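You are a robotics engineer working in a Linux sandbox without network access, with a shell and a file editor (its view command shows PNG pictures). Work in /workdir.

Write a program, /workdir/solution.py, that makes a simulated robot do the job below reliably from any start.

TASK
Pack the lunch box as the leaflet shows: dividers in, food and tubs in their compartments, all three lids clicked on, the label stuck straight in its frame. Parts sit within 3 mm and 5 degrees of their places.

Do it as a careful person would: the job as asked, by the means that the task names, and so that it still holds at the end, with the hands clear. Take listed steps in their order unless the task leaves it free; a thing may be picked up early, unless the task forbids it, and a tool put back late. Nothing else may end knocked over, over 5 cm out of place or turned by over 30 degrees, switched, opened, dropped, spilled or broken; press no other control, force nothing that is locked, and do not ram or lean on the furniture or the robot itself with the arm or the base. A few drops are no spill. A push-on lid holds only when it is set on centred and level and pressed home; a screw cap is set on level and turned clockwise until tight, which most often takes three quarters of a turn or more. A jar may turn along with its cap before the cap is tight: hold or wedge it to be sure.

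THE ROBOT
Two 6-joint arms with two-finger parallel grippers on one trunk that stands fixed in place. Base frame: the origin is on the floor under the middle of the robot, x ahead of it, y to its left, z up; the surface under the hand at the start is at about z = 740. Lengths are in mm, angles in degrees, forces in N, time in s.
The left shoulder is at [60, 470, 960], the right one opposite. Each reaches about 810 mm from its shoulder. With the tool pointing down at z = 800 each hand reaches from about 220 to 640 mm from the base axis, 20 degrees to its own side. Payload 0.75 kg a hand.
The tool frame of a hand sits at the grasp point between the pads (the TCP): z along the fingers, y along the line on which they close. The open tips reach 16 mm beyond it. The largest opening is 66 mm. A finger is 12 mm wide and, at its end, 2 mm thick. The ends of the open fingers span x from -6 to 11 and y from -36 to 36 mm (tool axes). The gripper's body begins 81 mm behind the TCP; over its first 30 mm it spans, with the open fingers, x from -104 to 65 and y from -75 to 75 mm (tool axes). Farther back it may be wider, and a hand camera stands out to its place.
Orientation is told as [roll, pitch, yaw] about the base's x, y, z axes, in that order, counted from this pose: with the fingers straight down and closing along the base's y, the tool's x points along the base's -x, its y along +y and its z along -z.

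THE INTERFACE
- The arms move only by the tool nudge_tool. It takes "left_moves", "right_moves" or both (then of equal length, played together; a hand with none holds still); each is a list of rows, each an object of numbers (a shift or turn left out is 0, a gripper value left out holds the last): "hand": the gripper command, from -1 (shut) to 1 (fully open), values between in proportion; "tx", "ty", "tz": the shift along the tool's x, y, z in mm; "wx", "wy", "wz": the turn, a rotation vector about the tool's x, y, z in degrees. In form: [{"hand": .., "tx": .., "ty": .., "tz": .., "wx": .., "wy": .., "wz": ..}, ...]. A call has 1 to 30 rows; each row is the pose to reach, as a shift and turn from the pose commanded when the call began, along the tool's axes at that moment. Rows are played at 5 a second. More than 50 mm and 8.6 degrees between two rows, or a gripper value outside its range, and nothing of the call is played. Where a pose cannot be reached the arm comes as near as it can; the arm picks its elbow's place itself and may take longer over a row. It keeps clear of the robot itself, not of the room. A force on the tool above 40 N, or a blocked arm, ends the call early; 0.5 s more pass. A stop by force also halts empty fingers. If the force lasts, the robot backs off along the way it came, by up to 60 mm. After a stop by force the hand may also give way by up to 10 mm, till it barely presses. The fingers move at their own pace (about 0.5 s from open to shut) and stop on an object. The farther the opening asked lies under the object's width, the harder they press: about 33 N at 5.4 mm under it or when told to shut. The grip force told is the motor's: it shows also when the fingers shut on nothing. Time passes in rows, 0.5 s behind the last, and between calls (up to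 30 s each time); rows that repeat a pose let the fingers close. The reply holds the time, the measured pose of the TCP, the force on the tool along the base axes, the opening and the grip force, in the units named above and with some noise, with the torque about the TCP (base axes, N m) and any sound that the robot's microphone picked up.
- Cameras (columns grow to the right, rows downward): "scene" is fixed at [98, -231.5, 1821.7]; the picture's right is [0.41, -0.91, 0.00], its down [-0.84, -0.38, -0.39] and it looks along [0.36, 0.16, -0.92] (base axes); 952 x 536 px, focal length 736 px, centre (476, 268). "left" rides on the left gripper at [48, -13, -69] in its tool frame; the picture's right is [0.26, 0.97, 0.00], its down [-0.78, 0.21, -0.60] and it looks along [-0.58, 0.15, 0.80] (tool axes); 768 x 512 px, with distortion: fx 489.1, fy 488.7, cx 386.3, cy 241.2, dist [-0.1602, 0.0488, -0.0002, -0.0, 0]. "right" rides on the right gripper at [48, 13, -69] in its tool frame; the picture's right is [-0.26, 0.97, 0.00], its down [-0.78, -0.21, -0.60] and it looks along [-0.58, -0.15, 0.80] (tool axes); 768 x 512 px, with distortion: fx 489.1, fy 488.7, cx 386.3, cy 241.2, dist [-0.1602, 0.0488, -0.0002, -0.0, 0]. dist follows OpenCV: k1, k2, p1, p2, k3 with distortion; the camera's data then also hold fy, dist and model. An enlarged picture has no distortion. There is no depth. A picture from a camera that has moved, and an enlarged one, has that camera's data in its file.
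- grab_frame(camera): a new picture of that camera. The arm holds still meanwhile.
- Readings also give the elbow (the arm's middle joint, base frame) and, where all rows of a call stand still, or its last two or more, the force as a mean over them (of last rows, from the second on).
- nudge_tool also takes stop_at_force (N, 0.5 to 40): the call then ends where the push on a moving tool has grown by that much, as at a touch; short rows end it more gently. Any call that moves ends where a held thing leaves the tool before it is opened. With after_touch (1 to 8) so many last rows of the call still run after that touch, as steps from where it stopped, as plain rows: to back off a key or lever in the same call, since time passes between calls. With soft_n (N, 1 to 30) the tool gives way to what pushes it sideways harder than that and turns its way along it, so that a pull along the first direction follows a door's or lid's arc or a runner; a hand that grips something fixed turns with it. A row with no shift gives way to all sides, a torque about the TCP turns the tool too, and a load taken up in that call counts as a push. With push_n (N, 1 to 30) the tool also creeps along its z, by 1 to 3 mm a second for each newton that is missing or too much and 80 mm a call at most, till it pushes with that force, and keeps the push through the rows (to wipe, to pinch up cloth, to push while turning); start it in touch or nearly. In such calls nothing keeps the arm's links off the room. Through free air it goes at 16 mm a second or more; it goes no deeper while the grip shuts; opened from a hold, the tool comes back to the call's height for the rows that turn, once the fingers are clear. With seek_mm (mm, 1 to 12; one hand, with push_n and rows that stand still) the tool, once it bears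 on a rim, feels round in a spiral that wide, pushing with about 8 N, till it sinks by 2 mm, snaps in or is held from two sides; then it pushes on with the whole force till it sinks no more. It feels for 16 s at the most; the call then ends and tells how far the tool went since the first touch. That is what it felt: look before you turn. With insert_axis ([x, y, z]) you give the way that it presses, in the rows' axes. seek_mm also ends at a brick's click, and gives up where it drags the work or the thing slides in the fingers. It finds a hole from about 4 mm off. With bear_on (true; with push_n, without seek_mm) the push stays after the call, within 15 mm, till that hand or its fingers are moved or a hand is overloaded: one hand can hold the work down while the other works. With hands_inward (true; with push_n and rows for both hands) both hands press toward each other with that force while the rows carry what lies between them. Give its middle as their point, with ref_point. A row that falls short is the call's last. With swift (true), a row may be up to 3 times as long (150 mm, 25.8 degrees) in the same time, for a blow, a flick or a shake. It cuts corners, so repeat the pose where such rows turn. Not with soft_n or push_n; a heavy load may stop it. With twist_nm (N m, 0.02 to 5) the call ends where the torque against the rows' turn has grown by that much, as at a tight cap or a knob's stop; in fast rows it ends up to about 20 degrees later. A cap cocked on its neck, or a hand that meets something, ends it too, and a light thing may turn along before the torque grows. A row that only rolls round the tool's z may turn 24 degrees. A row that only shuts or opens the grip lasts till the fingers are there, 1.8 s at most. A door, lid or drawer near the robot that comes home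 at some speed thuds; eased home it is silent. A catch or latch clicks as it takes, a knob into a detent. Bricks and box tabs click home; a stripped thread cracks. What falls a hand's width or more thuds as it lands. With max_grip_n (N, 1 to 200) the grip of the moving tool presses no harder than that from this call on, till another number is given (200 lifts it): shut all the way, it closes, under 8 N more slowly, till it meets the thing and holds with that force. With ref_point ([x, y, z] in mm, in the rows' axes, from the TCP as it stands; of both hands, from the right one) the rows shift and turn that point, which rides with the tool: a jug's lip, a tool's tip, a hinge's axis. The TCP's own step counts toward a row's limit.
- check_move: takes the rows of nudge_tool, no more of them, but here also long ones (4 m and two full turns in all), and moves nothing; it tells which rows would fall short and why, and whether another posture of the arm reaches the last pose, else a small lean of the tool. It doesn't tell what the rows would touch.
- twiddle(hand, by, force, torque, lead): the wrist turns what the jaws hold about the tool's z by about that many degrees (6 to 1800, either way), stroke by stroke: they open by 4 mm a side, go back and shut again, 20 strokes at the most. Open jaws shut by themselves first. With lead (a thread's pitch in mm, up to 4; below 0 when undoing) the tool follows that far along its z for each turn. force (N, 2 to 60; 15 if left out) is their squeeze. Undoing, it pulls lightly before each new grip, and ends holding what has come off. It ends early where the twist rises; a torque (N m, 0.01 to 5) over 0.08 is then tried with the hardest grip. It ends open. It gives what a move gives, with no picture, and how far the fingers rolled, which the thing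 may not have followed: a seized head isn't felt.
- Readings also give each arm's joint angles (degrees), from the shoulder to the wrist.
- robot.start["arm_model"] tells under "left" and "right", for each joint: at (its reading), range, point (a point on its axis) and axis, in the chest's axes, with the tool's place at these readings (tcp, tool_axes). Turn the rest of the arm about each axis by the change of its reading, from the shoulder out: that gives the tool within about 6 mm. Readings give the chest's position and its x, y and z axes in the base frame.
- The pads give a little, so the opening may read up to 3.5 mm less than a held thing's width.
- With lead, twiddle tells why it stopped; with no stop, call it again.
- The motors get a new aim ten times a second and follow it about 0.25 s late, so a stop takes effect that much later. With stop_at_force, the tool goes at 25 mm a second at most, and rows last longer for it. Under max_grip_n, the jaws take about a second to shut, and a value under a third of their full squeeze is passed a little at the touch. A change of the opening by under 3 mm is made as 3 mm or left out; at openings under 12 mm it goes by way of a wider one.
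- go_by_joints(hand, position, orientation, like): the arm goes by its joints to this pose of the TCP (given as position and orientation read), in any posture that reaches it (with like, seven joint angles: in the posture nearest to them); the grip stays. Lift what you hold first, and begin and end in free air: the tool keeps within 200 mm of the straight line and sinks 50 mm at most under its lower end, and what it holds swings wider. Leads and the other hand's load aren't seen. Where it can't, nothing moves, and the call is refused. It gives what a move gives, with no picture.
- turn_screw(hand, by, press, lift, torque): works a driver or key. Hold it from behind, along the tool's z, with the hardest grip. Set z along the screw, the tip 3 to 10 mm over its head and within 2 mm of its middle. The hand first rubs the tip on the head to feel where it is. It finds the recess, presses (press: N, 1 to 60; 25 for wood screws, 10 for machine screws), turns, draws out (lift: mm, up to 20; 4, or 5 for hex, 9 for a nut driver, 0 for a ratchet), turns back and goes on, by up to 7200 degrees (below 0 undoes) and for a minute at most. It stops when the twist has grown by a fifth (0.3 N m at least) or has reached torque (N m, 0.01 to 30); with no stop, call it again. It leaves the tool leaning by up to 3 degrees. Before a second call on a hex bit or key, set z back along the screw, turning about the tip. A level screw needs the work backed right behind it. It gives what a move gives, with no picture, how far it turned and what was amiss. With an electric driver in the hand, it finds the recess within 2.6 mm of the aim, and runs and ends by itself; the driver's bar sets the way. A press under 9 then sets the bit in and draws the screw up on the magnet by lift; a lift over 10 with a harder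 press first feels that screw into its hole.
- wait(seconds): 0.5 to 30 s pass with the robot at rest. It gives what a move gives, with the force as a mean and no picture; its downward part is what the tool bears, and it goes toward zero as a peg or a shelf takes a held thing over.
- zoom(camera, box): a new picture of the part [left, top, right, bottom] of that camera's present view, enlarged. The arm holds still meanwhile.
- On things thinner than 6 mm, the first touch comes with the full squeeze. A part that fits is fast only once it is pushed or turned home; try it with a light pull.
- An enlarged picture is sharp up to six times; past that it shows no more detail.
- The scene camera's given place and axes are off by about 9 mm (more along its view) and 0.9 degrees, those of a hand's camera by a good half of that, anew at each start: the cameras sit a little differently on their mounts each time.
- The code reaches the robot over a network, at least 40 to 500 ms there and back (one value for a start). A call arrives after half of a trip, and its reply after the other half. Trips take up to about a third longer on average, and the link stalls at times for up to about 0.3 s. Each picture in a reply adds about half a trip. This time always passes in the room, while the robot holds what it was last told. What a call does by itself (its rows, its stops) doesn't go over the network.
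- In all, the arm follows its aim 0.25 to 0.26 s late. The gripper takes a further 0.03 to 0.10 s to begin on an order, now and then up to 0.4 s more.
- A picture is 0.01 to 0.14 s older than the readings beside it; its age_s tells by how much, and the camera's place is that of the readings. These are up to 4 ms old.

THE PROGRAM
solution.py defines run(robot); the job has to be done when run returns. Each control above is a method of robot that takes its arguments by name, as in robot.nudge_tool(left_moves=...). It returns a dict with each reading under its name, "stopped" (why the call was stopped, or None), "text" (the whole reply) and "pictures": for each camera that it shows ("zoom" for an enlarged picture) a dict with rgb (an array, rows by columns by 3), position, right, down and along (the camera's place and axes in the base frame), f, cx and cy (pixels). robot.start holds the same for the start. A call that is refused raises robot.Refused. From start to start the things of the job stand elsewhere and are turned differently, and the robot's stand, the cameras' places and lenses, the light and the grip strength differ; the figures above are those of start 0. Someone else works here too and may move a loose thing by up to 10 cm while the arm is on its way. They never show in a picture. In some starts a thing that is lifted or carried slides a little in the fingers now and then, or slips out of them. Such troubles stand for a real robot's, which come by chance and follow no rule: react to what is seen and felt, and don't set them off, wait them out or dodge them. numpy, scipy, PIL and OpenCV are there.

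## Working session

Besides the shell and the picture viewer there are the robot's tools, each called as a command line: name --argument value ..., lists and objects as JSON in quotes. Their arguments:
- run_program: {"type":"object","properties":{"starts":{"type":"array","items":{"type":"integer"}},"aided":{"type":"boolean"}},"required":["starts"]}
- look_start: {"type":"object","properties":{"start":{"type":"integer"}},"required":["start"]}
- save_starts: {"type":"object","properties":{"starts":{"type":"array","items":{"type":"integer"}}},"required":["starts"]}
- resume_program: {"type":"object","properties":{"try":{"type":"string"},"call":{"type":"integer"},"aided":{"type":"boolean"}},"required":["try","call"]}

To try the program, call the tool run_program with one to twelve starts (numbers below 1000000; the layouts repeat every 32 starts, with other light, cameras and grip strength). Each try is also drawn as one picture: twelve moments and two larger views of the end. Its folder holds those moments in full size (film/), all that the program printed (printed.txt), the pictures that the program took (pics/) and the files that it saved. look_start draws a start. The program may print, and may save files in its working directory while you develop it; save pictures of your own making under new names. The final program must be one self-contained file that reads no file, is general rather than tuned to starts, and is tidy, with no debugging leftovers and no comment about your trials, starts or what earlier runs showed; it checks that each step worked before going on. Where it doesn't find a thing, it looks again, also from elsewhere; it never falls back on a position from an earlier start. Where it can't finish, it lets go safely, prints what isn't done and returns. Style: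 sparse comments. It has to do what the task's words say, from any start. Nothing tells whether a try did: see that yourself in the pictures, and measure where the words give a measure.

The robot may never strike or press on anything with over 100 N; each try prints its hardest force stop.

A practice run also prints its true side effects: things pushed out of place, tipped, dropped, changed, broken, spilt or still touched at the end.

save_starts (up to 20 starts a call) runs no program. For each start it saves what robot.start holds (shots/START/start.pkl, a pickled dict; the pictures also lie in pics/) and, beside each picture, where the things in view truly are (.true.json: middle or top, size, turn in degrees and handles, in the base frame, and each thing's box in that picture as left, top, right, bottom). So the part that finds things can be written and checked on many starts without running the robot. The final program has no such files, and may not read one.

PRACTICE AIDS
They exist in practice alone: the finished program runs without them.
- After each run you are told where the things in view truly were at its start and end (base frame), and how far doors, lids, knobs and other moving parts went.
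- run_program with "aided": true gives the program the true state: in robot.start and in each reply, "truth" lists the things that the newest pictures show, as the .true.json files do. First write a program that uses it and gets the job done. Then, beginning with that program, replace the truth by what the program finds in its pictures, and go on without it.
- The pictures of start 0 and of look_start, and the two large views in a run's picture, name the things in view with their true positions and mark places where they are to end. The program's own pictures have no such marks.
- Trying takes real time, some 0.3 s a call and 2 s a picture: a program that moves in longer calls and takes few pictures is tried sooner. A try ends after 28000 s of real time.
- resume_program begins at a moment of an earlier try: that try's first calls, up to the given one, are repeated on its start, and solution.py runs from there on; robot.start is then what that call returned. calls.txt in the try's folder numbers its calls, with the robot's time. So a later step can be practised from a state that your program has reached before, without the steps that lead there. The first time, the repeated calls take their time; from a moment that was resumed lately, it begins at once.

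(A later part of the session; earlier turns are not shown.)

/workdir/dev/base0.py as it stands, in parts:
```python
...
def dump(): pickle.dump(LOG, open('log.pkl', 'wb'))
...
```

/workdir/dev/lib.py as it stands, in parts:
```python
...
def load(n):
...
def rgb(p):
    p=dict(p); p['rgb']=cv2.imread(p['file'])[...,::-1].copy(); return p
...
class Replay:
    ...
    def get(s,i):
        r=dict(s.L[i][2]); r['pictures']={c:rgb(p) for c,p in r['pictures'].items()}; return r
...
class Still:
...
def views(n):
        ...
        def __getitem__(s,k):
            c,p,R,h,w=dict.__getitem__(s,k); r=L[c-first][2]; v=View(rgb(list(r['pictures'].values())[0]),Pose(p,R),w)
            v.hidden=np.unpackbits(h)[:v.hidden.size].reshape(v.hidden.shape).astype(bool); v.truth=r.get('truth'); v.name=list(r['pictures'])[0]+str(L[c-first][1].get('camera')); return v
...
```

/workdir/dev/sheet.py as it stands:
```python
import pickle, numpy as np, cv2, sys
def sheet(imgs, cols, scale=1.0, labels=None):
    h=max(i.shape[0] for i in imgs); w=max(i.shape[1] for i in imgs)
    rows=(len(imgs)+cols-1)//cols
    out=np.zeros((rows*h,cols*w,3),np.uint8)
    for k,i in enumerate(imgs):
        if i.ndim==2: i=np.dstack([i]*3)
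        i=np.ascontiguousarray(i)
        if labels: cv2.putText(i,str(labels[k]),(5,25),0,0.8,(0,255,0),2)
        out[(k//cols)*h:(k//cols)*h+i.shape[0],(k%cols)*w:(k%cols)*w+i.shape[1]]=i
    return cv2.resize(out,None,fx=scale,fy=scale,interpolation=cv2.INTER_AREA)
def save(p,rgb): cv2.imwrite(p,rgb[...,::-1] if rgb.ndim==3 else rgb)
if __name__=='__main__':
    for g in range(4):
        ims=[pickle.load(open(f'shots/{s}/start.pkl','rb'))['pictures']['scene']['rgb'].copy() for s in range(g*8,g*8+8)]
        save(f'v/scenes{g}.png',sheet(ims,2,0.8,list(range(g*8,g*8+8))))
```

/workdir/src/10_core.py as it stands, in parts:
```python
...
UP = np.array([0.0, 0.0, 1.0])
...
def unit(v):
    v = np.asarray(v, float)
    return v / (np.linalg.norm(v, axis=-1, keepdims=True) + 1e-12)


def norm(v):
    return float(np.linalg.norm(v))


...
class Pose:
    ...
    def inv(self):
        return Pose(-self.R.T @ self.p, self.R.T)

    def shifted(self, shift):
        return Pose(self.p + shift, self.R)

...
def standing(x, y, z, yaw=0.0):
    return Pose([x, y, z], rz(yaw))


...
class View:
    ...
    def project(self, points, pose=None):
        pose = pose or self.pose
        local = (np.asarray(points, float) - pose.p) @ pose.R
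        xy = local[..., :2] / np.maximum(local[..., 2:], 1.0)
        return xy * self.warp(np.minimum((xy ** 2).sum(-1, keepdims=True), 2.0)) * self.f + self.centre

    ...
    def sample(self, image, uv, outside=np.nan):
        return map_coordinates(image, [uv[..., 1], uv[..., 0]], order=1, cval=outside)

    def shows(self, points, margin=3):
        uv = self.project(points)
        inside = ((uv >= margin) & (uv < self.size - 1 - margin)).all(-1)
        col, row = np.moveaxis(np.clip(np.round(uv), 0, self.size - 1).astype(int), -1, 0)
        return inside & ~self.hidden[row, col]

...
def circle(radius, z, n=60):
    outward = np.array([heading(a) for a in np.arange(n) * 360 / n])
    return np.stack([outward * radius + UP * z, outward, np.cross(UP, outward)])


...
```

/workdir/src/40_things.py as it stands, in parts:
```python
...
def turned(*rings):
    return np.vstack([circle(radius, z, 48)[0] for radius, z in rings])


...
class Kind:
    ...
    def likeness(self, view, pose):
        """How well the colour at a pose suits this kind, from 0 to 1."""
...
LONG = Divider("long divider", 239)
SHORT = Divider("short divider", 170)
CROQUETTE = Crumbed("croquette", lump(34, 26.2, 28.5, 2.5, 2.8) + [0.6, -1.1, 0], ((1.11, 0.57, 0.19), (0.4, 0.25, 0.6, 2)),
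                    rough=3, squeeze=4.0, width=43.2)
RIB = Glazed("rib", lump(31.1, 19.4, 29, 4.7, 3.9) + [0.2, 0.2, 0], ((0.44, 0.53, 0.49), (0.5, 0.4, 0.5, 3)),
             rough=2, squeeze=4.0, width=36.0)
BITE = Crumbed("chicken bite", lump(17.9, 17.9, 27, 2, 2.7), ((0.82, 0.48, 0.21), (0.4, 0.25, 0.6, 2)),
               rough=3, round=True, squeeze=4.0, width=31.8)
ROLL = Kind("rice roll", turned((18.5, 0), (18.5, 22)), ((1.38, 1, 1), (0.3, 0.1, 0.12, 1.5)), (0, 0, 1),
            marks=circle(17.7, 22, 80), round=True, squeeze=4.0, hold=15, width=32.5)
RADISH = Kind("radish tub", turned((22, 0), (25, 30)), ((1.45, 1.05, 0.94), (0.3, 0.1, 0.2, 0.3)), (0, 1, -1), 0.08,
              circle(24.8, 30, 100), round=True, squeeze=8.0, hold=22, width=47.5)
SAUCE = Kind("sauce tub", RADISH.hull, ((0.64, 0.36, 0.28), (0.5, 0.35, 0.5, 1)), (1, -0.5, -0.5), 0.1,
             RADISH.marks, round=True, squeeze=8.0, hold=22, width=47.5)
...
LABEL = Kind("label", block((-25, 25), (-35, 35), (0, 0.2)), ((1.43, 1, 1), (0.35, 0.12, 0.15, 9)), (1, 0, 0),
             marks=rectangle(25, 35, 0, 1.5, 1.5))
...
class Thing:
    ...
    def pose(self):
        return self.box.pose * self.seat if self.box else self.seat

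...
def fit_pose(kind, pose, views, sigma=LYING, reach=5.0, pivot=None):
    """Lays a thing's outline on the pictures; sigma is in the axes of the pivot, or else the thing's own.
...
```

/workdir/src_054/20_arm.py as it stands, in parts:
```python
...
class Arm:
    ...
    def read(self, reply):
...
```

```bash
cd /workdir && grep -E "seek|FOUND|NOT|mishap|Error|real|traced" runs/059_start100/dev.txt | tail -60| cut -c1-200
```

```text
[59]       traced long divider [ 537.19 -152.69  746.  ] -100.7 fit 0.96 vis 1.00 like 0.86 [([538.0, -154.0, 766.0], -100.0, 0)]
[59]       traced long divider [ 537.19 -152.69  746.  ] -100.7 fit 0.96 vis 1.00 like 0.86 [([538.0, -154.0, 766.0], -100.0, 0)]
[59]       traced short divider [ 502.77 -146.29  746.  ] -100.7 fit 1.00 vis 1.00 like 0.77 [([504.0, -147.0, 766.0], -100.0, 0)]
[59]       traced short divider [ 502.77 -146.29  746.  ] -100.7 fit 1.00 vis 1.00 like 0.77 [([504.0, -147.0, 766.0], -100.0, 0)]
[59]       traced short divider [ 468.2  -139.73  746.  ] -100.7 fit 0.99 vis 1.00 like 0.70 [([470.0, -141.0, 766.0], -100.0, 0)]
[59]       traced short divider [ 468.2  -139.73  746.  ] -100.7 fit 0.99 vis 1.00 like 0.70 [([470.0, -141.0, 766.0], -100.0, 0)]
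[60]       traced croquette [317.41 266.53 744.  ] -91.3 fit 1.00 vis 1.00 like 0.89 [([317.0, 264.0, 759.0], -92.0, 0)]
[60]       traced rib [314.42 166.43 744.  ] -91.5 fit 0.92 vis 1.00 like 0.83 [([315.0, 164.0, 758.0], -92.0, 0)]
[60]       traced chicken bite [239.18 273.26 744.  ] -0.0 fit 1.00 vis 1.00 like 0.94 [([240.0, 271.0, 758.0], -92.0, 0)]
[60]       traced chicken bite [234.61 139.39 744.  ] 0.0 fit 1.00 vis 1.00 like 0.94 [([236.0, 137.0, 758.0], -92.0, 0)]
[60]       traced chicken bite [236.82 206.29 744.  ] 0.0 fit 1.00 vis 1.00 like 0.93 [([238.0, 204.0, 758.0], -92.0, 0)]
[60]       traced rice roll [234.58  73.42 744.  ] -0.0 fit 1.00 vis 1.00 like 0.45 [([235.0, 71.0, 755.0], -92.0, 0)]
[60]       traced rice roll [310.77  70.82 744.  ] -0.0 fit 1.00 vis 1.00 like 0.33 [([311.0, 69.0, 755.0], -92.0, 0)]
[61]       traced sauce tub [414.59  40.41 740.  ] -0.0 fit 0.99 vis 1.00 like 0.95 [([415.0, 39.0, 755.0], -176.0, 0)]
[61]       traced [-1.5   0.75  3.  ] 0.70 of 1.00
[62]       traced radish tub [460.13 239.28 740.  ] -0.0 fit 0.74 vis 1.00 like 0.55 [([460.0, 238.0, 755.0], -2.0, 0)]
[62]       traced [-1.5   0.75  3.  ] 0.70 of 1.00
[63]       traced label [ 452.46 -417.16  815.5 ] -97.0 fit 1.00 vis 1.00 like 0.85 [([455.0, -418.0, 815.0], -97.0, 0)]
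[63]       traced big lid [ 282.1  -451.13  740.  ] -90.8 fit 1.00 vis 1.00 like 1.00 [([455.0, -418.0, 815.0], -97.0, 0)]
[75]       traced long divider [ 536.93 -151.79  746.  ] -100.6 fit 0.96 vis 0.74 like 0.69 [([538.0, -154.0, 766.0], -100.0, 0)]
[75]       traced long divider [ 536.93 -151.79  746.  ] -100.6 fit 0.96 vis 0.74 like 0.69 [([538.0, -154.0, 766.0], -100.0, 0)]
[75]   hand seek long divider [ 470.25 -280.61] [122.5 217. ] True
[75] FOUND long divider [ 537.19 -152.69  746.  ] [-0.25  0.9   0.   -0.    0.    0.15]
[85]       traced croquette [318.69 266.61 740.  ] -92.2 fit 1.00 vis 1.00 like 0.63 [([317.0, 264.0, 759.0], -92.0, 0)]
[85]   hand seek croquette [179.5  109.14] [147.  178.5] True
[85] FOUND croquette [317.41 266.53 744.  ] [-1.23 -1.38  0.   -0.   -0.   -0.89]
[95]       traced chicken bite [240.43 274.33 740.  ] 0.0 fit 1.00 vis 0.43 like 0.94 [([240.0, 271.0, 758.0], -92.0, 0)]
[95]   hand seek chicken bite [179.5  109.14] [147.  178.5] True
[95] FOUND chicken bite [239.18 273.26 744.  ] [-0.24 -0.48 -0.   -0.    0.    0.  ]
[107]   hand seek radish tub [380.75 -18.86] [199.5 136.5] False
[111]       traced radish tub [457.83 239.22 740.  ] -0.0 fit 1.00 vis 0.71 like 0.54 [([460.0, 238.0, 755.0], -2.0, 0)]
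[111]   hand seek radish tub [380.75 156.64] [199.5 136.5] True
[111] FOUND radish tub [460.13 239.28 740.  ] [-2.31 -0.06  0.    0.    0.    0.  ]
[123]       traced [-2.25 -1.5   3.  ] 0.67 of 1.00
[123]   hand seek tub lid [380.75 -18.86] [199.5 136.5] True
[123] FOUND tub lid [498.5   60.64 740.  ] [-2.5 -1.5  0.   0.   0.   0. ]
[132]       traced big lid [ 282.2  -451.08  740.  ] -90.6 fit 1.00 vis 1.00 like 1.00 [([455.0, -418.0, 815.0], -97.0, 0)]
[132]   hand seek big lid [ 282.   -517.11] [182. 126.] True
[132] FOUND big lid [ 282.1  -451.13  740.  ] [ 0.1   0.05  0.   -0.   -0.    0.21]
[141]       traced label [ 453.07 -415.66  815.5 ] -97.0 fit 1.00 vis 0.60 like 0.69 [([455.0, -418.0, 815.0], -97.0, 0)]
[141]   hand seek label [ 282.   -517.11] [182. 126.] True
[141] FOUND label [ 452.46 -417.16  815.5 ] [ 0.61  1.5   0.    0.   -0.    0.02]
real 268 s, cpu 70 s, sim 324.4
```

```bash
cd /workdir && python3 - <<'E'
import re,glob,numpy as np,collections
D=collections.defaultdict(list)
for f in glob.glob('runs/05[15]*/dev.txt')+glob.glob('runs/04[3-9]*/dev.txt'):
    for m in re.finditer(r'traced ([a-z ]+) \[([^]]*)\] [-\d.]+ fit ([\d.]+) vis ([\d.]+) like ([\d.]+) \[\(\[([^]]*)\]',open(f).read()):
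        p=np.array(m[2].split(),float); t=np.array(m[6].split(','),float)
        if np.linalg.norm(p[:2]-t[:2])<12: D[m[1],'table' if p[2]<742 else 'other'].append((float(m[3]),float(m[5])))
for k,v in sorted(D.items()):
    v=np.array(v); print(k,len(v),np.percentile(v[:,0],[0,1,5,20,50]).round(2),np.percentile(v[:,1],[0,1,5,20,50]).round(2))
E
```

```text
('big lid', 'other') 62 [0.25 0.35 0.6  0.82 1.  ] [1. 1. 1. 1. 1.]
('chicken bite', 'other') 2307 [0.6  0.83 0.88 0.94 0.99] [0.43 0.64 0.74 0.81 0.88]
('chicken bite', 'table') 182 [0.62 0.81 0.95 0.99 1.  ] [0.48 0.56 0.62 0.7  0.82]
('closed tub', 'other') 210 [0.23 0.81 0.9  0.97 0.99] [1. 1. 1. 1. 1.]
('croquette', 'other') 866 [0.89 0.91 0.93 0.96 0.99] [0.5  0.67 0.75 0.82 0.86]
('croquette', 'table') 76 [0.93 0.94 0.97 0.99 1.  ] [0.64 0.64 0.69 0.82 0.86]
('label', 'other') 107 [0.99 1.   1.   1.   1.  ] [0.29 0.29 0.44 0.55 0.68]
('long divider', 'other') 192 [0.48 0.48 0.94 0.96 0.96] [0.61 0.61 0.65 0.72 0.78]
('radish tub', 'other') 123 [0.94 0.94 0.98 1.   1.  ] [0.07 0.1  0.23 0.42 0.64]
('radish tub', 'table') 236 [0.38 0.56 0.76 0.97 1.  ] [0.   0.   0.17 0.34 0.76]
('rib', 'other') 853 [0.74 0.76 0.81 0.87 0.93] [0.47 0.62 0.7  0.74 0.78]
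('rib', 'table') 69 [0.63 0.63 0.64 0.83 0.93] [0.62 0.63 0.69 0.74 0.8 ]
('rice roll', 'other') 1340 [0.84 0.92 0.95 0.98 1.  ] [0.08 0.09 0.38 0.55 0.7 ]
('rice roll', 'table') 15 [1. 1. 1. 1. 1.] [0.54 0.54 0.55 0.57 0.64]
('sauce tub', 'other') 131 [1. 1. 1. 1. 1.] [0.7  0.75 0.87 0.9  0.92]
('sauce tub', 'table') 248 [0.94 0.95 0.99 1.   1.  ] [0.1  0.33 0.62 0.89 0.94]
('short divider', 'other') 659 [0.19 0.93 0.95 0.99 1.  ] [0.4  0.45 0.51 0.57 0.67]
('tub lid', 'other') 86 [0.78 0.81 0.86 0.96 1.  ] [1. 1. 1. 1. 1.]
```

```bash
cd /workdir && grep -H -E "traced (radish tub|rice roll|sauce tub)" runs/05[15]*/dev.txt runs/04[3-9]*/dev.txt | awk '{ for(i=1;i<=NF;i++){ if($i=="fit") f=$(i+1); if($i=="like") l=$(i+1)}; if (f<0.78 || l<0.2) print }' | sed 's/dev.txt//; s/runs.//; s/  */ /g' | cut -c1-150 | awk '{k=$1; sub(/:.*/,"",k); c[k$3]++; if (c[k$3]<=4) print}' | head -70
```

```text
051_start0/:[61] traced radish tub [721.39 187.77 740. ] -0.0 fit 0.71 vis 1.00 like 0.93 [([718.0, 197.0, 755.0], 111.0, 0)]
051_start0/:[580] traced radish tub [723.91 188.77 740. ] -0.0 fit 0.52 vis 1.00 like 0.00 [([718.0, 197.0, 755.0], 111.0, 0)]
051_start0/:[589] traced radish tub [723.89 188.94 740. ] -0.0 fit 0.64 vis 1.00 like 0.01 [([718.0, 197.0, 755.0], 111.0, 0)]
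051_start10/:[61] traced rice roll [238.56 166.91 744. ] -0.0 fit 1.00 vis 1.00 like 0.09 [([242.0, 168.0, 755.0], -88.0, 0)]
051_start10/:[61] traced rice roll [314.77 168.6 744. ] -0.0 fit 1.00 vis 1.00 like 0.08 [([318.0, 170.0, 755.0], -88.0, 0)]
051_start10/:[197] traced rice roll [314.57 168.47 744. ] 0.0 fit 1.00 vis 1.00 like 0.08 [([318.0, 170.0, 755.0], -88.0, 0)]
051_start10/:[283] traced rice roll [238.28 166.9 744. ] -0.0 fit 1.00 vis 1.00 like 0.10 [([242.0, 168.0, 755.0], -88.0, 0)]
051_start13/:[61] traced radish tub [537.34 64.53 740. ] -0.0 fit 0.76 vis 1.00 like 0.92 [([540.0, 58.0, 755.0], -78.0, 0)]
051_start13/:[786] traced radish tub [337.02 46.81 740. ] 0.0 fit 1.00 vis 1.00 like 0.09 [([340.0, 44.0, 755.0], -93.0, 0)]
051_start24/:[486] traced radish tub [234.2 32.23 740. ] -0.0 fit 1.00 vis 1.00 like 0.02 [([235.0, 31.0, 755.0], -19.0, 0)]
051_start25/:[607] traced radish tub [515.68 168.66 740. ] 0.0 fit 1.00 vis 1.00 like 0.16 [([512.0, 168.0, 755.0], 120.0, 0)]
051_start25/:[626] traced radish tub [321.51 29.17 740. ] 0.0 fit 1.00 vis 1.00 like 0.14 [([318.0, 28.0, 755.0], 91.0, 0)]
051_start30/:[443] traced radish tub [266.81 85.36 744. ] 0.0 fit 1.00 vis 1.00 like 0.19 [([267.0, 86.0, 759.0], 74.0, 0)]
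055_start40/:[588] traced sauce tub [578.55 40.15 740. ] 0.0 fit 1.00 vis 1.00 like 0.10 [([579.0, 38.0, 755.0], 1.0, 0)]
055_start66/:[506] traced radish tub [364.1 -4.47 740. ] -0.0 fit 1.00 vis 1.00 like 0.17 [([361.0, -5.0, 755.0], 61.0, 0)]
055_start67/:[585] traced radish tub [235.03 -58.65 740. ] -0.0 fit 1.00 vis 1.00 like 0.09 [([241.0, -59.0, 755.0], -114.0, 0)]
055_start69/:[511] traced radish tub [303.85 33.05 744. ] 0.0 fit 1.00 vis 1.00 like 0.14 [([308.0, 29.0, 759.0], -18.0, 0)]
055_start73/:[472] traced radish tub [236.82 -31.09 740. ] -0.0 fit 1.00 vis 1.00 like 0.06 [([241.0, -31.0, 755.0], 32.0, 0)]
055_start76/:[60] traced rice roll [231.37 14.93 744. ] -0.0 fit 1.00 vis 1.00 like 0.12 [([233.0, 13.0, 755.0], -94.0, 0)]
055_start76/:[60] traced rice roll [307.35 9.15 744. ] -0.0 fit 1.00 vis 1.00 like 0.12 [([308.0, 7.0, 755.0], -94.0, 0)]
055_start79/:[522] traced radish tub [322.48 26.74 744. ] -0.0 fit 1.00 vis 1.00 like 0.09 [([333.0, 24.0, 759.0], 44.0, 0)]
055_start81/:[509] traced radish tub [266.41 48.38 744. ] -0.0 fit 1.00 vis 1.00 like 0.07 [([267.0, 52.0, 759.0], -150.0, 0)]
043_start28/:[469] traced radish tub [295.52 -66.3 740. ] 0.0 fit 1.00 vis 1.00 like 0.18 [([299.0, -64.0, 755.0], 60.0, 0)]
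043_start29/:[62] traced sauce tub [700.62 218.31 740. ] 0.0 fit 0.33 vis 1.00 like 0.64 [([708.0, 229.0, 755.0], 126.0, 0)]
043_start5/:[62] traced radish tub [615.27 134.47 740. ] -0.0 fit 0.73 vis 1.00 like 0.87 [([622.0, 123.0, 755.0], 12.0, 0)]
043_start6/:[61] traced radish tub [653.71 78.78 740. ] -0.0 fit 0.66 vis 1.00 like 0.78 [([652.0, 77.0, 755.0], 30.0, 0)]
043_start6/:[390] traced radish tub [658.9 74.49 740. ] 0.0 fit 0.38 vis 1.00 like 0.00 [([652.0, 77.0, 755.0], 30.0, 0)]
043_start6/:[399] traced radish tub [658.22 74.62 740. ] -0.0 fit 0.43 vis 1.00 like 0.00 [([652.0, 77.0, 755.0], 30.0, 0)]
045_start0/:[61] traced radish tub [721.51 187.69 740. ] -0.0 fit 0.71 vis 1.00 like 0.93 [([718.0, 197.0, 755.0], 111.0, 0)]
045_start10/:[61] traced rice roll [238.24 166.52 744. ] -0.0 fit 1.00 vis 1.00 like 0.09 [([242.0, 168.0, 755.0], -88.0, 0)]
045_start10/:[61] traced rice roll [314.46 168.23 744. ] -0.0 fit 1.00 vis 1.00 like 0.08 [([318.0, 170.0, 755.0], -88.0, 0)]
045_start10/:[170] traced rice roll [314.25 168.1 744. ] 0.0 fit 1.00 vis 1.00 like 0.08 [([318.0, 170.0, 755.0], -88.0, 0)]
045_start10/:[230] traced rice roll [237.95 166.51 744. ] 0.0 fit 1.00 vis 1.00 like 0.10 [([242.0, 168.0, 755.0], -88.0, 0)]
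045_start13/:[61] traced radish tub [537.24 64.62 740. ] -0.0 fit 0.77 vis 1.00 like 0.92 [([540.0, 58.0, 755.0], -78.0, 0)]
045_start19/:[385] traced radish tub [516.8 465.4 740. ] 0.0 fit 1.00 vis 1.00 like 0.16 [([520.0, 464.0, 755.0], 89.0, 0)]
045_start21/:[427] traced radish tub [469.66 -76.9 740. ] -0.0 fit 1.00 vis 1.00 like 0.14 [([468.0, -76.0, 755.0], 165.0, 0)]
045_start29/:[62] traced sauce tub [700.93 218.31 740. ] 0.0 fit 0.36 vis 1.00 like 0.75 [([708.0, 229.0, 755.0], 126.0, 0)]
045_start4/:[646] traced radish tub [457.58 239.3 740. ] 0.0 fit 1.00 vis 1.00 like 0.18 [([460.0, 238.0, 755.0], -2.0, 0)]
046_start0/:[61] traced radish tub [721.78 187.5 740. ] -0.0 fit 0.71 vis 1.00 like 0.93 [([718.0, 197.0, 755.0], 111.0, 0)]
046_start13/:[61] traced radish tub [537.43 64.54 740. ] -0.0 fit 0.76 vis 1.00 like 0.92 [([540.0, 58.0, 755.0], -78.0, 0)]
047_start13/:[61] traced radish tub [537.42 64.44 740. ] -0.0 fit 0.76 vis 1.00 like 0.92 [([540.0, 58.0, 755.0], -78.0, 0)]
048_start0/:[61] traced radish tub [721.52 187.87 740. ] -0.0 fit 0.71 vis 1.00 like 0.92 [([718.0, 197.0, 755.0], 111.0, 0)]
048_start13/:[61] traced radish tub [537.31 64.55 740. ] -0.0 fit 0.76 vis 1.00 like 0.92 [([540.0, 58.0, 755.0], -78.0, 0)]
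049_start0/:[61] traced radish tub [721.6 187.81 740. ] -0.0 fit 0.71 vis 1.00 like 0.92 [([718.0, 197.0, 755.0], 111.0, 0)]
049_start13/:[61] traced radish tub [537.48 64.34 740. ] -0.0 fit 0.76 vis 1.00 like 0.92 [([540.0, 58.0, 755.0], -78.0, 0)]
```

```bash
cd /workdir && cat > t_col.py <<'E'
exec(open('/workdir/dev/lib.py').read())
import re
def dbg(*a): pass
K={k.name:k for k in (RADISH,SAUCE,ROLL,LABEL,CROQUETTE,RIB,BITE,LONG,SHORT)}
def feats(kind,view,pose):
    ring = circle(1, 0, 16)[0] * np.r_[kind.half, 0]
    points = pose(np.vstack([ring * part for part in (0.5, 0.6, 0.7)]) + UP * 0.85 * kind.height)
    uv = view.project(points[view.shows(points)])
    if len(uv)<8: return None
    colours = np.array([view.sample(view.rgb[..., k], uv) for k in range(3)]) + 3
    r, g, b = np.median(colours, 1)
    return r/view.brightness,g/r,b/r,np.divide(*np.percentile(colours.sum(0), (85, 15)))
rows=[]
for d in sorted(glob.glob('runs/05[15]*')+glob.glob('runs/04[35]*')):
    n=os.path.basename(d)
    if not os.path.exists(d+'/views.pkl'): continue
    V=views(n); cnt={}
    for m in re.finditer(r'\[(\d+)\] +traced ([a-z ]+) \[([^]]*)\] ([-\d.]+) fit ([\d.]+) vis ([\d.]+) like ([\d.]+) \[\(\[([^]]*)\]',open(d+'/dev.txt').read()):
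        if m[2] not in K: continue
        c=int(m[1]); p=np.array(m[3].split(),float); t=np.array(m[8].split(','),float)
        if norm(p[:2]-t[:2])>12 or c not in V or float(m[5])<0.5: continue
        hand=dict.__getitem__(V,c)[1][2]<1500
        cnt[m[2],hand]=cnt.get((m[2],hand),0)+1
        if cnt[m[2],hand]>2: continue
        v=V[c]; P=standing(*p,float(m[4])); f=feats(K[m[2]],v,P)
        if f: rows.append((m[2],hand,n,c,P.p,P.yaw,f,K[m[2]].likeness(v,P),v.brightness,v.white))
pickle.dump(rows,open('/tmp/col.pkl','wb'))
for name,k in K.items():
  for hand in (False,True):
    R=[r for r in rows if r[0]==name and r[1]==hand]
    if not R: continue
    F=np.log([r[6] for r in R]); print(name,hand,len(R),'mean',np.exp(F.mean(0)),'sd',F.std(0),'min',np.exp(F.min(0)),'max',np.exp(F.max(0)),k.colour,'like',np.percentile([r[7] for r in R],[0,5,50]))
E
time python3 t_col.py
```

```text
radish tub False 91 mean [1.51 1.02 0.89 1.09] sd [0.07 0.02 0.06 0.02] min [1.23 0.99 0.79 1.05] max [1.82 1.06 1.   1.14] ((1.45, 1.05, 0.94), (0.3, 0.1, 0.2, 0.3)) like [0.47 0.58 0.83]
radish tub True 74 mean [1.48 0.98 0.76 1.27] sd [0.11 0.03 0.07 0.16] min [1.19 0.93 0.66 1.07] max [1.97 1.04 0.9  2.97] ((1.45, 1.05, 0.94), (0.3, 0.1, 0.2, 0.3)) like [0.   0.06 0.28]
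sauce tub False 92 mean [0.69 0.36 0.28 1.25] sd [0.03 0.05 0.07 0.06] min [0.62 0.33 0.24 1.11] max [0.75 0.4  0.33 1.44] ((0.64, 0.36, 0.28), (0.5, 0.35, 0.5, 1)) like [0.87 0.9  0.95]
sauce tub True 81 mean [0.6  0.37 0.29 1.4 ] sd [0.12 0.13 0.2  0.15] min [0.45 0.3  0.21 1.11] max [0.79 0.6  0.59 2.07] ((0.64, 0.36, 0.28), (0.5, 0.35, 0.5, 1)) like [0.1  0.38 0.88]
rice roll False 96 mean [1.6  1.01 1.03 1.06] sd [0.09 0.03 0.03 0.02] min [1.28 0.97 0.97 1.01] max [1.97 1.08 1.11 1.14] ((1.38, 1, 1), (0.3, 0.1, 0.12, 1.5)) like [0.48 0.55 0.77]
rice roll True 86 mean [1.53 0.99 0.97 1.41] sd [0.11 0.02 0.06 0.15] min [1.13 0.93 0.87 1.16] max [1.86 1.06 1.18 2.67] ((1.38, 1, 1), (0.3, 0.1, 0.12, 1.5)) like [0.25 0.39 0.74]
label False 85 mean [1.81 1.01 1.04 1.97] sd [0.06 0.03 0.04 0.2 ] min [1.53 0.92 0.97 1.41] max [2.07 1.08 1.14 3.22] ((1.43, 1, 1), (0.35, 0.12, 0.15, 9)) like [0.48 0.55 0.72]
croquette False 93 mean [1.32 0.57 0.2  1.41] sd [0.06 0.04 0.08 0.06] min [1.15 0.53 0.17 1.21] max [1.52 0.63 0.24 1.6 ] ((1.11, 0.57, 0.19), (0.4, 0.25, 0.6, 2)) like [0.72 0.74 0.88]
croquette True 73 mean [1.4  0.54 0.19 1.47] sd [0.11 0.03 0.08 0.09] min [1.02 0.51 0.16 1.28] max [1.72 0.58 0.23 1.99] ((1.11, 0.57, 0.19), (0.4, 0.25, 0.6, 2)) like [0.54 0.63 0.79]
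rib False 93 mean [0.55 0.51 0.46 1.6 ] sd [0.06 0.05 0.06 0.04] min [0.49 0.45 0.4  1.45] max [0.62 0.56 0.53 1.71] ((0.44, 0.53, 0.49), (0.5, 0.4, 0.5, 3)) like [0.7  0.76 0.87]
rib True 72 mean [0.55 0.48 0.43 1.68] sd [0.13 0.11 0.12 0.12] min [0.29 0.41 0.36 1.36] max [0.7  0.6  0.57 2.58] ((0.44, 0.53, 0.49), (0.5, 0.4, 0.5, 3)) like [0.47 0.56 0.78]
chicken bite False 96 mean [0.93 0.48 0.22 1.54] sd [0.08 0.03 0.06 0.08] min [0.75 0.45 0.19 1.31] max [1.1  0.53 0.27 1.84] ((0.82, 0.48, 0.21), (0.4, 0.25, 0.6, 2)) like [0.63 0.79 0.9 ]
chicken bite True 86 mean [0.99 0.48 0.23 1.72] sd [0.15 0.04 0.08 0.12] min [0.63 0.43 0.17 1.39] max [1.3  0.51 0.29 2.54] ((0.82, 0.48, 0.21), (0.4, 0.25, 0.6, 2)) like [0.48 0.59 0.81]
long divider False 96 mean [0.83 0.34 0.23 1.24] sd [0.09 0.06 0.08 0.06] min [0.66 0.3  0.2  1.13] max [0.96 0.39 0.28 1.43] ((0.6, 0.39, 0.23), (0.6, 0.35, 0.6, 9)) like [0.61 0.63 0.77]
short divider False 96 mean [0.89 0.34 0.23 1.19] sd [0.14 0.07 0.13 0.1 ] min [0.66 0.29 0.18 1.05] max [1.17 0.39 0.29 1.51] ((0.6, 0.39, 0.23), (0.6, 0.35, 0.6, 9)) like [0.49 0.54 0.7 ]
real	1m3.655s
user	0m59.357s
sys	0m2.233s
```

```bash
cd /workdir && cat > t_sil.py <<'E'
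exec(open('/workdir/dev/lib.py').read())
def dbg(*a): pass
rows=pickle.load(open('/tmp/col.pkl','rb'))
extra=[('radish tub',True,'051_start0',580,np.array([723.9,188.8,740]),0),('radish tub',True,'043_start6',390,np.array([658.9,74.5,740]),0),('radish tub',True,'043_start6',399,np.array([658.2,74.6,740]),0)]
class Tub(Kind):
    def outline(s,pose,eye):
        e=pose.inv()(eye); ring=s.marks
        return ring[:, ((e-ring[0])*(ring[1]-0.1*UP)).sum(1) < 0.25*norm(e)]
for name,k in (('radish tub',RADISH),('sauce tub',SAUCE)):
    sil=copy.copy(k); sil.marks=None; sil.hull=turned((22,0),(24.8,30))
    far=copy.copy(k); far.__class__=Tub
    out=[]
    for r in sorted(rows+extra,key=lambda r:r[2]):
        if r[0]!=name: continue
        v=views(r[2])[r[3]]; P=standing(*r[4]); o=[]
        ang=np.degrees(np.arccos(unit(v.pose.p-P.p)[2]))
        for kk in (k,sil,far):
            p,f,vis=fit_pose(kk,P.shifted([0.7,-0.7,0]),[v],reach=2.5); o+=[f,norm(p.p-P.p)]
        out.append([r[1],ang]+o)
        if min(o[0],o[2],o[4])<0.72: print(r[:4],'%.0f'%ang,np.array(o))
    out=np.array(out,float)
    for h in (0,1): print(name,h,np.percentile(out[out[:,0]==h][:,1:],[0,5,50,95,100],axis=0))
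E
time python3 t_sil.py
```

```text
('radish tub', np.True_, '043_start15', 398) 54 [1.   0.01 0.7  1.3  0.99 0.5 ]
('radish tub', np.True_, '043_start15', 415) 53 [0.99 0.01 0.69 1.19 0.96 0.56]
('radish tub', np.True_, '043_start17', 470) 25 [1.   0.   0.66 0.04 1.   0.  ]
('radish tub', np.True_, '043_start28', 469) 26 [1.   0.   0.61 0.94 1.   0.  ]
('radish tub', np.False_, '043_start6', 61) 33 [0.66 0.   0.92 1.31 0.9  0.06]
('radish tub', True, '043_start6', 390) 62 [0.36 0.15 0.57 0.92 0.64 6.08]
('radish tub', True, '043_start6', 399) 62 [0.42 0.11 0.76 2.05 0.68 5.12]
('radish tub', np.False_, '045_start0', 61) 35 [0.71 0.   0.92 1.73 0.99 0.3 ]
('radish tub', np.True_, '045_start1', 473) 22 [1.   0.01 0.71 0.03 1.   0.01]
('radish tub', np.True_, '045_start11', 421) 24 [1.   0.   0.66 0.01 1.   0.  ]
('radish tub', np.True_, '045_start18', 437) 37 [1.   0.   0.67 1.17 1.   0.05]
('radish tub', np.True_, '045_start18', 453) 24 [1.   0.   0.59 0.92 1.   0.  ]
('radish tub', np.True_, '045_start19', 385) 25 [1.   0.   0.66 0.94 1.   0.  ]
('radish tub', np.True_, '045_start20', 523) 24 [1.   0.   0.69 0.01 1.   0.  ]
('radish tub', np.True_, '045_start21', 427) 25 [1.   0.   0.65 0.89 1.   0.  ]
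('radish tub', np.True_, '045_start29', 470) 35 [1.   0.   0.55 0.03 1.   0.04]
('radish tub', np.True_, '045_start4', 646) 25 [1.   0.01 0.61 0.9  1.   0.01]
('radish tub', np.True_, '045_start4', 662) 36 [1.   0.   0.49 0.63 1.   0.04]
('radish tub', np.True_, '045_start7', 447) 32 [1.   0.01 0.72 1.03 1.   0.03]
('radish tub', np.False_, '051_start0', 61) 35 [0.71 0.01 0.92 1.73 0.99 0.3 ]
('radish tub', np.True_, '051_start0', 580) 62 [0.52 0.01 0.85 1.9  0.7  3.56]
('radish tub', np.True_, '051_start0', 589) 60 [0.64 0.01 0.84 1.66 0.72 2.96]
('radish tub', True, '051_start0', 580) 62 [0.52 0.03 0.85 1.92 0.7  3.58]
('radish tub', np.True_, '051_start11', 437) 22 [1.   0.   0.7  0.01 1.   0.  ]
('radish tub', np.True_, '051_start13', 786) 26 [1.   0.   0.67 0.93 1.   0.  ]
('radish tub', np.True_, '051_start18', 482) 24 [1.   0.   0.68 0.03 1.   0.  ]
('radish tub', np.True_, '051_start21', 474) 25 [1.   0.   0.64 0.9  1.   0.  ]
('radish tub', np.True_, '051_start24', 468) 27 [1.   0.   0.66 0.93 1.   0.  ]
('radish tub', np.True_, '051_start24', 486) 27 [1.   0.   0.55 0.85 1.   0.  ]
('radish tub', np.True_, '051_start25', 607) 24 [1.   0.01 0.66 0.92 1.   0.01]
('radish tub', np.True_, '051_start25', 626) 25 [1.   0.01 0.65 0.9  1.   0.01]
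('radish tub', np.True_, '051_start30', 443) 34 [1.   0.01 0.57 0.07 1.   0.05]
('radish tub', np.True_, '051_start4', 545) 25 [1.   0.   0.69 0.91 1.   0.  ]
('radish tub', np.True_, '051_start4', 561) 33 [1.   0.   0.56 0.03 1.   0.03]
('radish tub', np.True_, '055_start40', 560) 33 [1.   0.   0.56 0.01 1.   0.03]
('radish tub', np.True_, '055_start66', 491) 32 [1.   0.   0.71 1.03 1.   0.04]
('radish tub', np.True_, '055_start67', 564) 28 [1.   0.   0.67 0.97 1.   0.  ]
('radish tub', np.True_, '055_start67', 585) 23 [1.   0.   0.69 0.01 1.   0.  ]
('radish tub', np.True_, '055_start69', 511) 26 [1.   0.   0.66 0.02 1.   0.  ]
('radish tub', np.True_, '055_start70', 613) 25 [1.   0.   0.66 0.01 1.   0.  ]
('radish tub', np.True_, '055_start73', 472) 26 [1.   0.   0.68 0.88 1.   0.  ]
('radish tub', np.True_, '055_start78', 585) 28 [1.   0.01 0.64 0.88 1.   0.01]
('radish tub', np.True_, '055_start79', 522) 25 [1.   0.   0.64 0.01 1.   0.  ]
('radish tub', np.True_, '055_start80', 476) 26 [1.   0.   0.66 0.01 1.   0.  ]
('radish tub', np.True_, '055_start81', 509) 24 [1.   0.01 0.67 0.03 1.   0.01]
radish tub 0 [[10.39  0.66  0.    0.73  0.43  0.86  0.  ]
 [14.77  0.77  0.    0.78  0.84  0.91  0.  ]
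 [25.16  0.99  0.    0.87  1.47  0.99  0.15]
 [34.11  1.    0.01  0.94  1.9   1.    0.57]
 [34.98  1.    0.03  0.97  2.01  1.    0.68]]
radish tub 1 [[18.98  0.36  0.    0.49  0.    0.64  0.  ]
 [22.03  0.62  0.    0.56  0.01  0.71  0.  ]
 [32.81  1.    0.    0.72  0.97  1.    0.03]
 [60.49  1.    0.02  0.85  1.48  1.    3.08]
 [62.44  1.    0.15  0.89  2.05  1.    6.08]]
('sauce tub', np.True_, '043_start12', 501) 26 [1.   0.01 0.64 0.04 1.   0.01]
('sauce tub', np.True_, '043_start15', 489) 25 [1.   0.   0.68 0.83 1.   0.  ]
('sauce tub', np.True_, '043_start17', 489) 28 [1.   0.   0.67 0.9  1.   0.  ]
('sauce tub', np.True_, '043_start17', 509) 27 [1.   0.   0.62 0.05 1.   0.  ]
('sauce tub', np.True_, '043_start23', 443) 36 [1.   0.   0.54 0.06 1.   0.04]
('sauce tub', np.True_, '043_start28', 510) 25 [1.   0.   0.64 0.01 1.   0.  ]
('sauce tub', np.True_, '043_start29', 448) 57 [1.   0.01 0.71 1.43 0.94 0.82]
('sauce tub', np.True_, '043_start37', 458) 25 [1.   0.   0.65 0.05 1.   0.  ]
('sauce tub', np.True_, '043_start5', 422) 25 [1.   0.   0.66 0.05 1.   0.  ]
('sauce tub', np.True_, '043_start6', 435) 56 [0.99 0.07 0.75 0.92 0.66 1.81]
('sauce tub', np.True_, '043_start6', 455) 35 [1.   0.   0.64 1.   1.   0.03]
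('sauce tub', np.True_, '043_start9', 445) 26 [1.   0.01 0.65 0.94 1.   0.01]
('sauce tub', np.True_, '043_start9', 458) 24 [1.   0.   0.68 0.   1.   0.  ]
('sauce tub', np.True_, '045_start1', 512) 23 [1.   0.   0.63 0.89 1.   0.  ]
('sauce tub', np.True_, '045_start1', 530) 25 [1.   0.   0.66 0.04 1.   0.  ]
('sauce tub', np.True_, '045_start11', 462) 25 [1.   0.01 0.66 0.03 1.   0.01]
('sauce tub', np.True_, '045_start18', 499) 24 [1.   0.01 0.67 0.01 1.   0.01]
('sauce tub', np.True_, '045_start20', 565) 24 [1.   0.   0.69 0.01 1.   0.  ]
('sauce tub', np.True_, '045_start21', 452) 24 [1.   0.   0.63 0.92 1.   0.  ]
('sauce tub', np.True_, '045_start21', 470) 25 [1.   0.01 0.66 0.   1.   0.01]
('sauce tub', np.True_, '045_start29', 514) 57 [1.   0.01 0.7  1.22 0.88 0.82]
('sauce tub', np.True_, '045_start29', 533) 35 [1.   0.   0.55 0.01 1.   0.03]
('sauce tub', np.True_, '045_start4', 725) 35 [1.   0.   0.49 0.81 1.   0.01]
('sauce tub', np.False_, '045_start7', 427) 16 [1.   0.   0.69 0.56 1.   0.  ]
('sauce tub', np.True_, '045_start7', 472) 24 [1.   0.   0.72 0.91 1.   0.  ]
('sauce tub', np.True_, '051_start0', 650) 27 [1.   0.   0.62 0.01 1.   0.  ]
('sauce tub', np.True_, '051_start11', 474) 24 [1.   0.   0.67 0.   1.   0.  ]
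('sauce tub', np.True_, '051_start13', 856) 34 [1.   0.01 0.56 0.1  1.   0.  ]
('sauce tub', np.True_, '051_start18', 522) 24 [1.   0.   0.67 0.01 1.   0.  ]
('sauce tub', np.True_, '051_start21', 498) 23 [1.   0.   0.61 0.87 1.   0.  ]
('sauce tub', np.True_, '051_start21', 515) 25 [1.   0.   0.65 0.   1.   0.  ]
('sauce tub', np.True_, '051_start22', 527) 25 [1.   0.   0.68 0.83 1.   0.  ]
('sauce tub', np.True_, '051_start22', 547) 26 [1.   0.   0.64 0.   1.   0.  ]
('sauce tub', np.True_, '051_start24', 516) 27 [1.   0.   0.68 0.93 1.   0.  ]
('sauce tub', np.True_, '051_start24', 539) 27 [1.   0.   0.64 0.07 1.   0.  ]
('sauce tub', np.True_, '051_start25', 656) 25 [1.   0.   0.67 0.92 1.   0.  ]
('sauce tub', np.True_, '051_start25', 671) 25 [1.   0.   0.65 0.03 1.   0.  ]
('sauce tub', np.True_, '051_start27', 544) 23 [1.   0.   0.7  0.04 1.   0.  ]
('sauce tub', np.True_, '051_start30', 470) 26 [1.   0.01 0.66 0.96 1.   0.01]
('sauce tub', np.True_, '051_start30', 485) 34 [1.   0.01 0.56 0.06 1.   0.06]
('sauce tub', np.True_, '051_start4', 609) 33 [1.   0.   0.58 0.02 1.   0.02]
('sauce tub', np.True_, '055_start66', 548) 25 [1.   0.   0.66 0.05 1.   0.  ]
('sauce tub', np.True_, '055_start69', 537) 24 [1.   0.   0.64 0.95 1.   0.  ]
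('sauce tub', np.True_, '055_start69', 555) 24 [1.   0.01 0.69 0.03 1.   0.01]
('sauce tub', np.True_, '055_start70', 664) 27 [1.   0.   0.63 0.03 1.   0.  ]
('sauce tub', np.True_, '055_start71', 675) 25 [0.99 0.   0.64 0.94 0.99 0.  ]
('sauce tub', np.True_, '055_start71', 693) 24 [1.   0.   0.66 0.06 1.   0.  ]
('sauce tub', np.True_, '055_start73', 493) 26 [1.   0.01 0.59 0.93 1.   0.01]
('sauce tub', np.True_, '055_start73', 510) 27 [1.   0.   0.65 0.03 1.   0.  ]
('sauce tub', np.True_, '055_start78', 611) 34 [1.   0.01 0.7  1.04 1.   0.05]
('sauce tub', np.True_, '055_start78', 626) 28 [1.   0.   0.57 0.8  1.   0.  ]
('sauce tub', np.True_, '055_start79', 561) 26 [1.   0.   0.64 0.01 1.   0.  ]
('sauce tub', np.True_, '055_start80', 515) 25 [1.   0.   0.67 0.01 1.   0.  ]
('sauce tub', np.True_, '055_start81', 529) 23 [1.   0.01 0.61 0.92 1.   0.01]
('sauce tub', np.True_, '055_start81', 542) 34 [1.   0.01 0.55 0.03 1.   0.05]
sauce tub 0 [[ 9.16  0.94  0.    0.69  0.29  0.94  0.  ]
 [17.92  0.98  0.    0.8   0.8   0.98  0.  ]
 [25.62  1.    0.    0.9   1.27  1.    0.09]
 [33.49  1.    0.01  0.97  1.69  1.    0.4 ]
 [38.15  1.    0.01  0.97  1.86  1.    0.43]]
sauce tub 1 [[15.98  0.95  0.    0.49  0.    0.66  0.  ]
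 [23.2   0.99  0.    0.56  0.    0.99  0.  ]
 [26.76  1.    0.    0.67  0.89  1.    0.01]
 [53.62  1.    0.01  0.84  1.31  1.    0.31]
 [57.29  1.    0.07  0.99  1.46  1.    1.81]]
real	0m40.028s
user	0m39.290s
sys	0m0.895s
```

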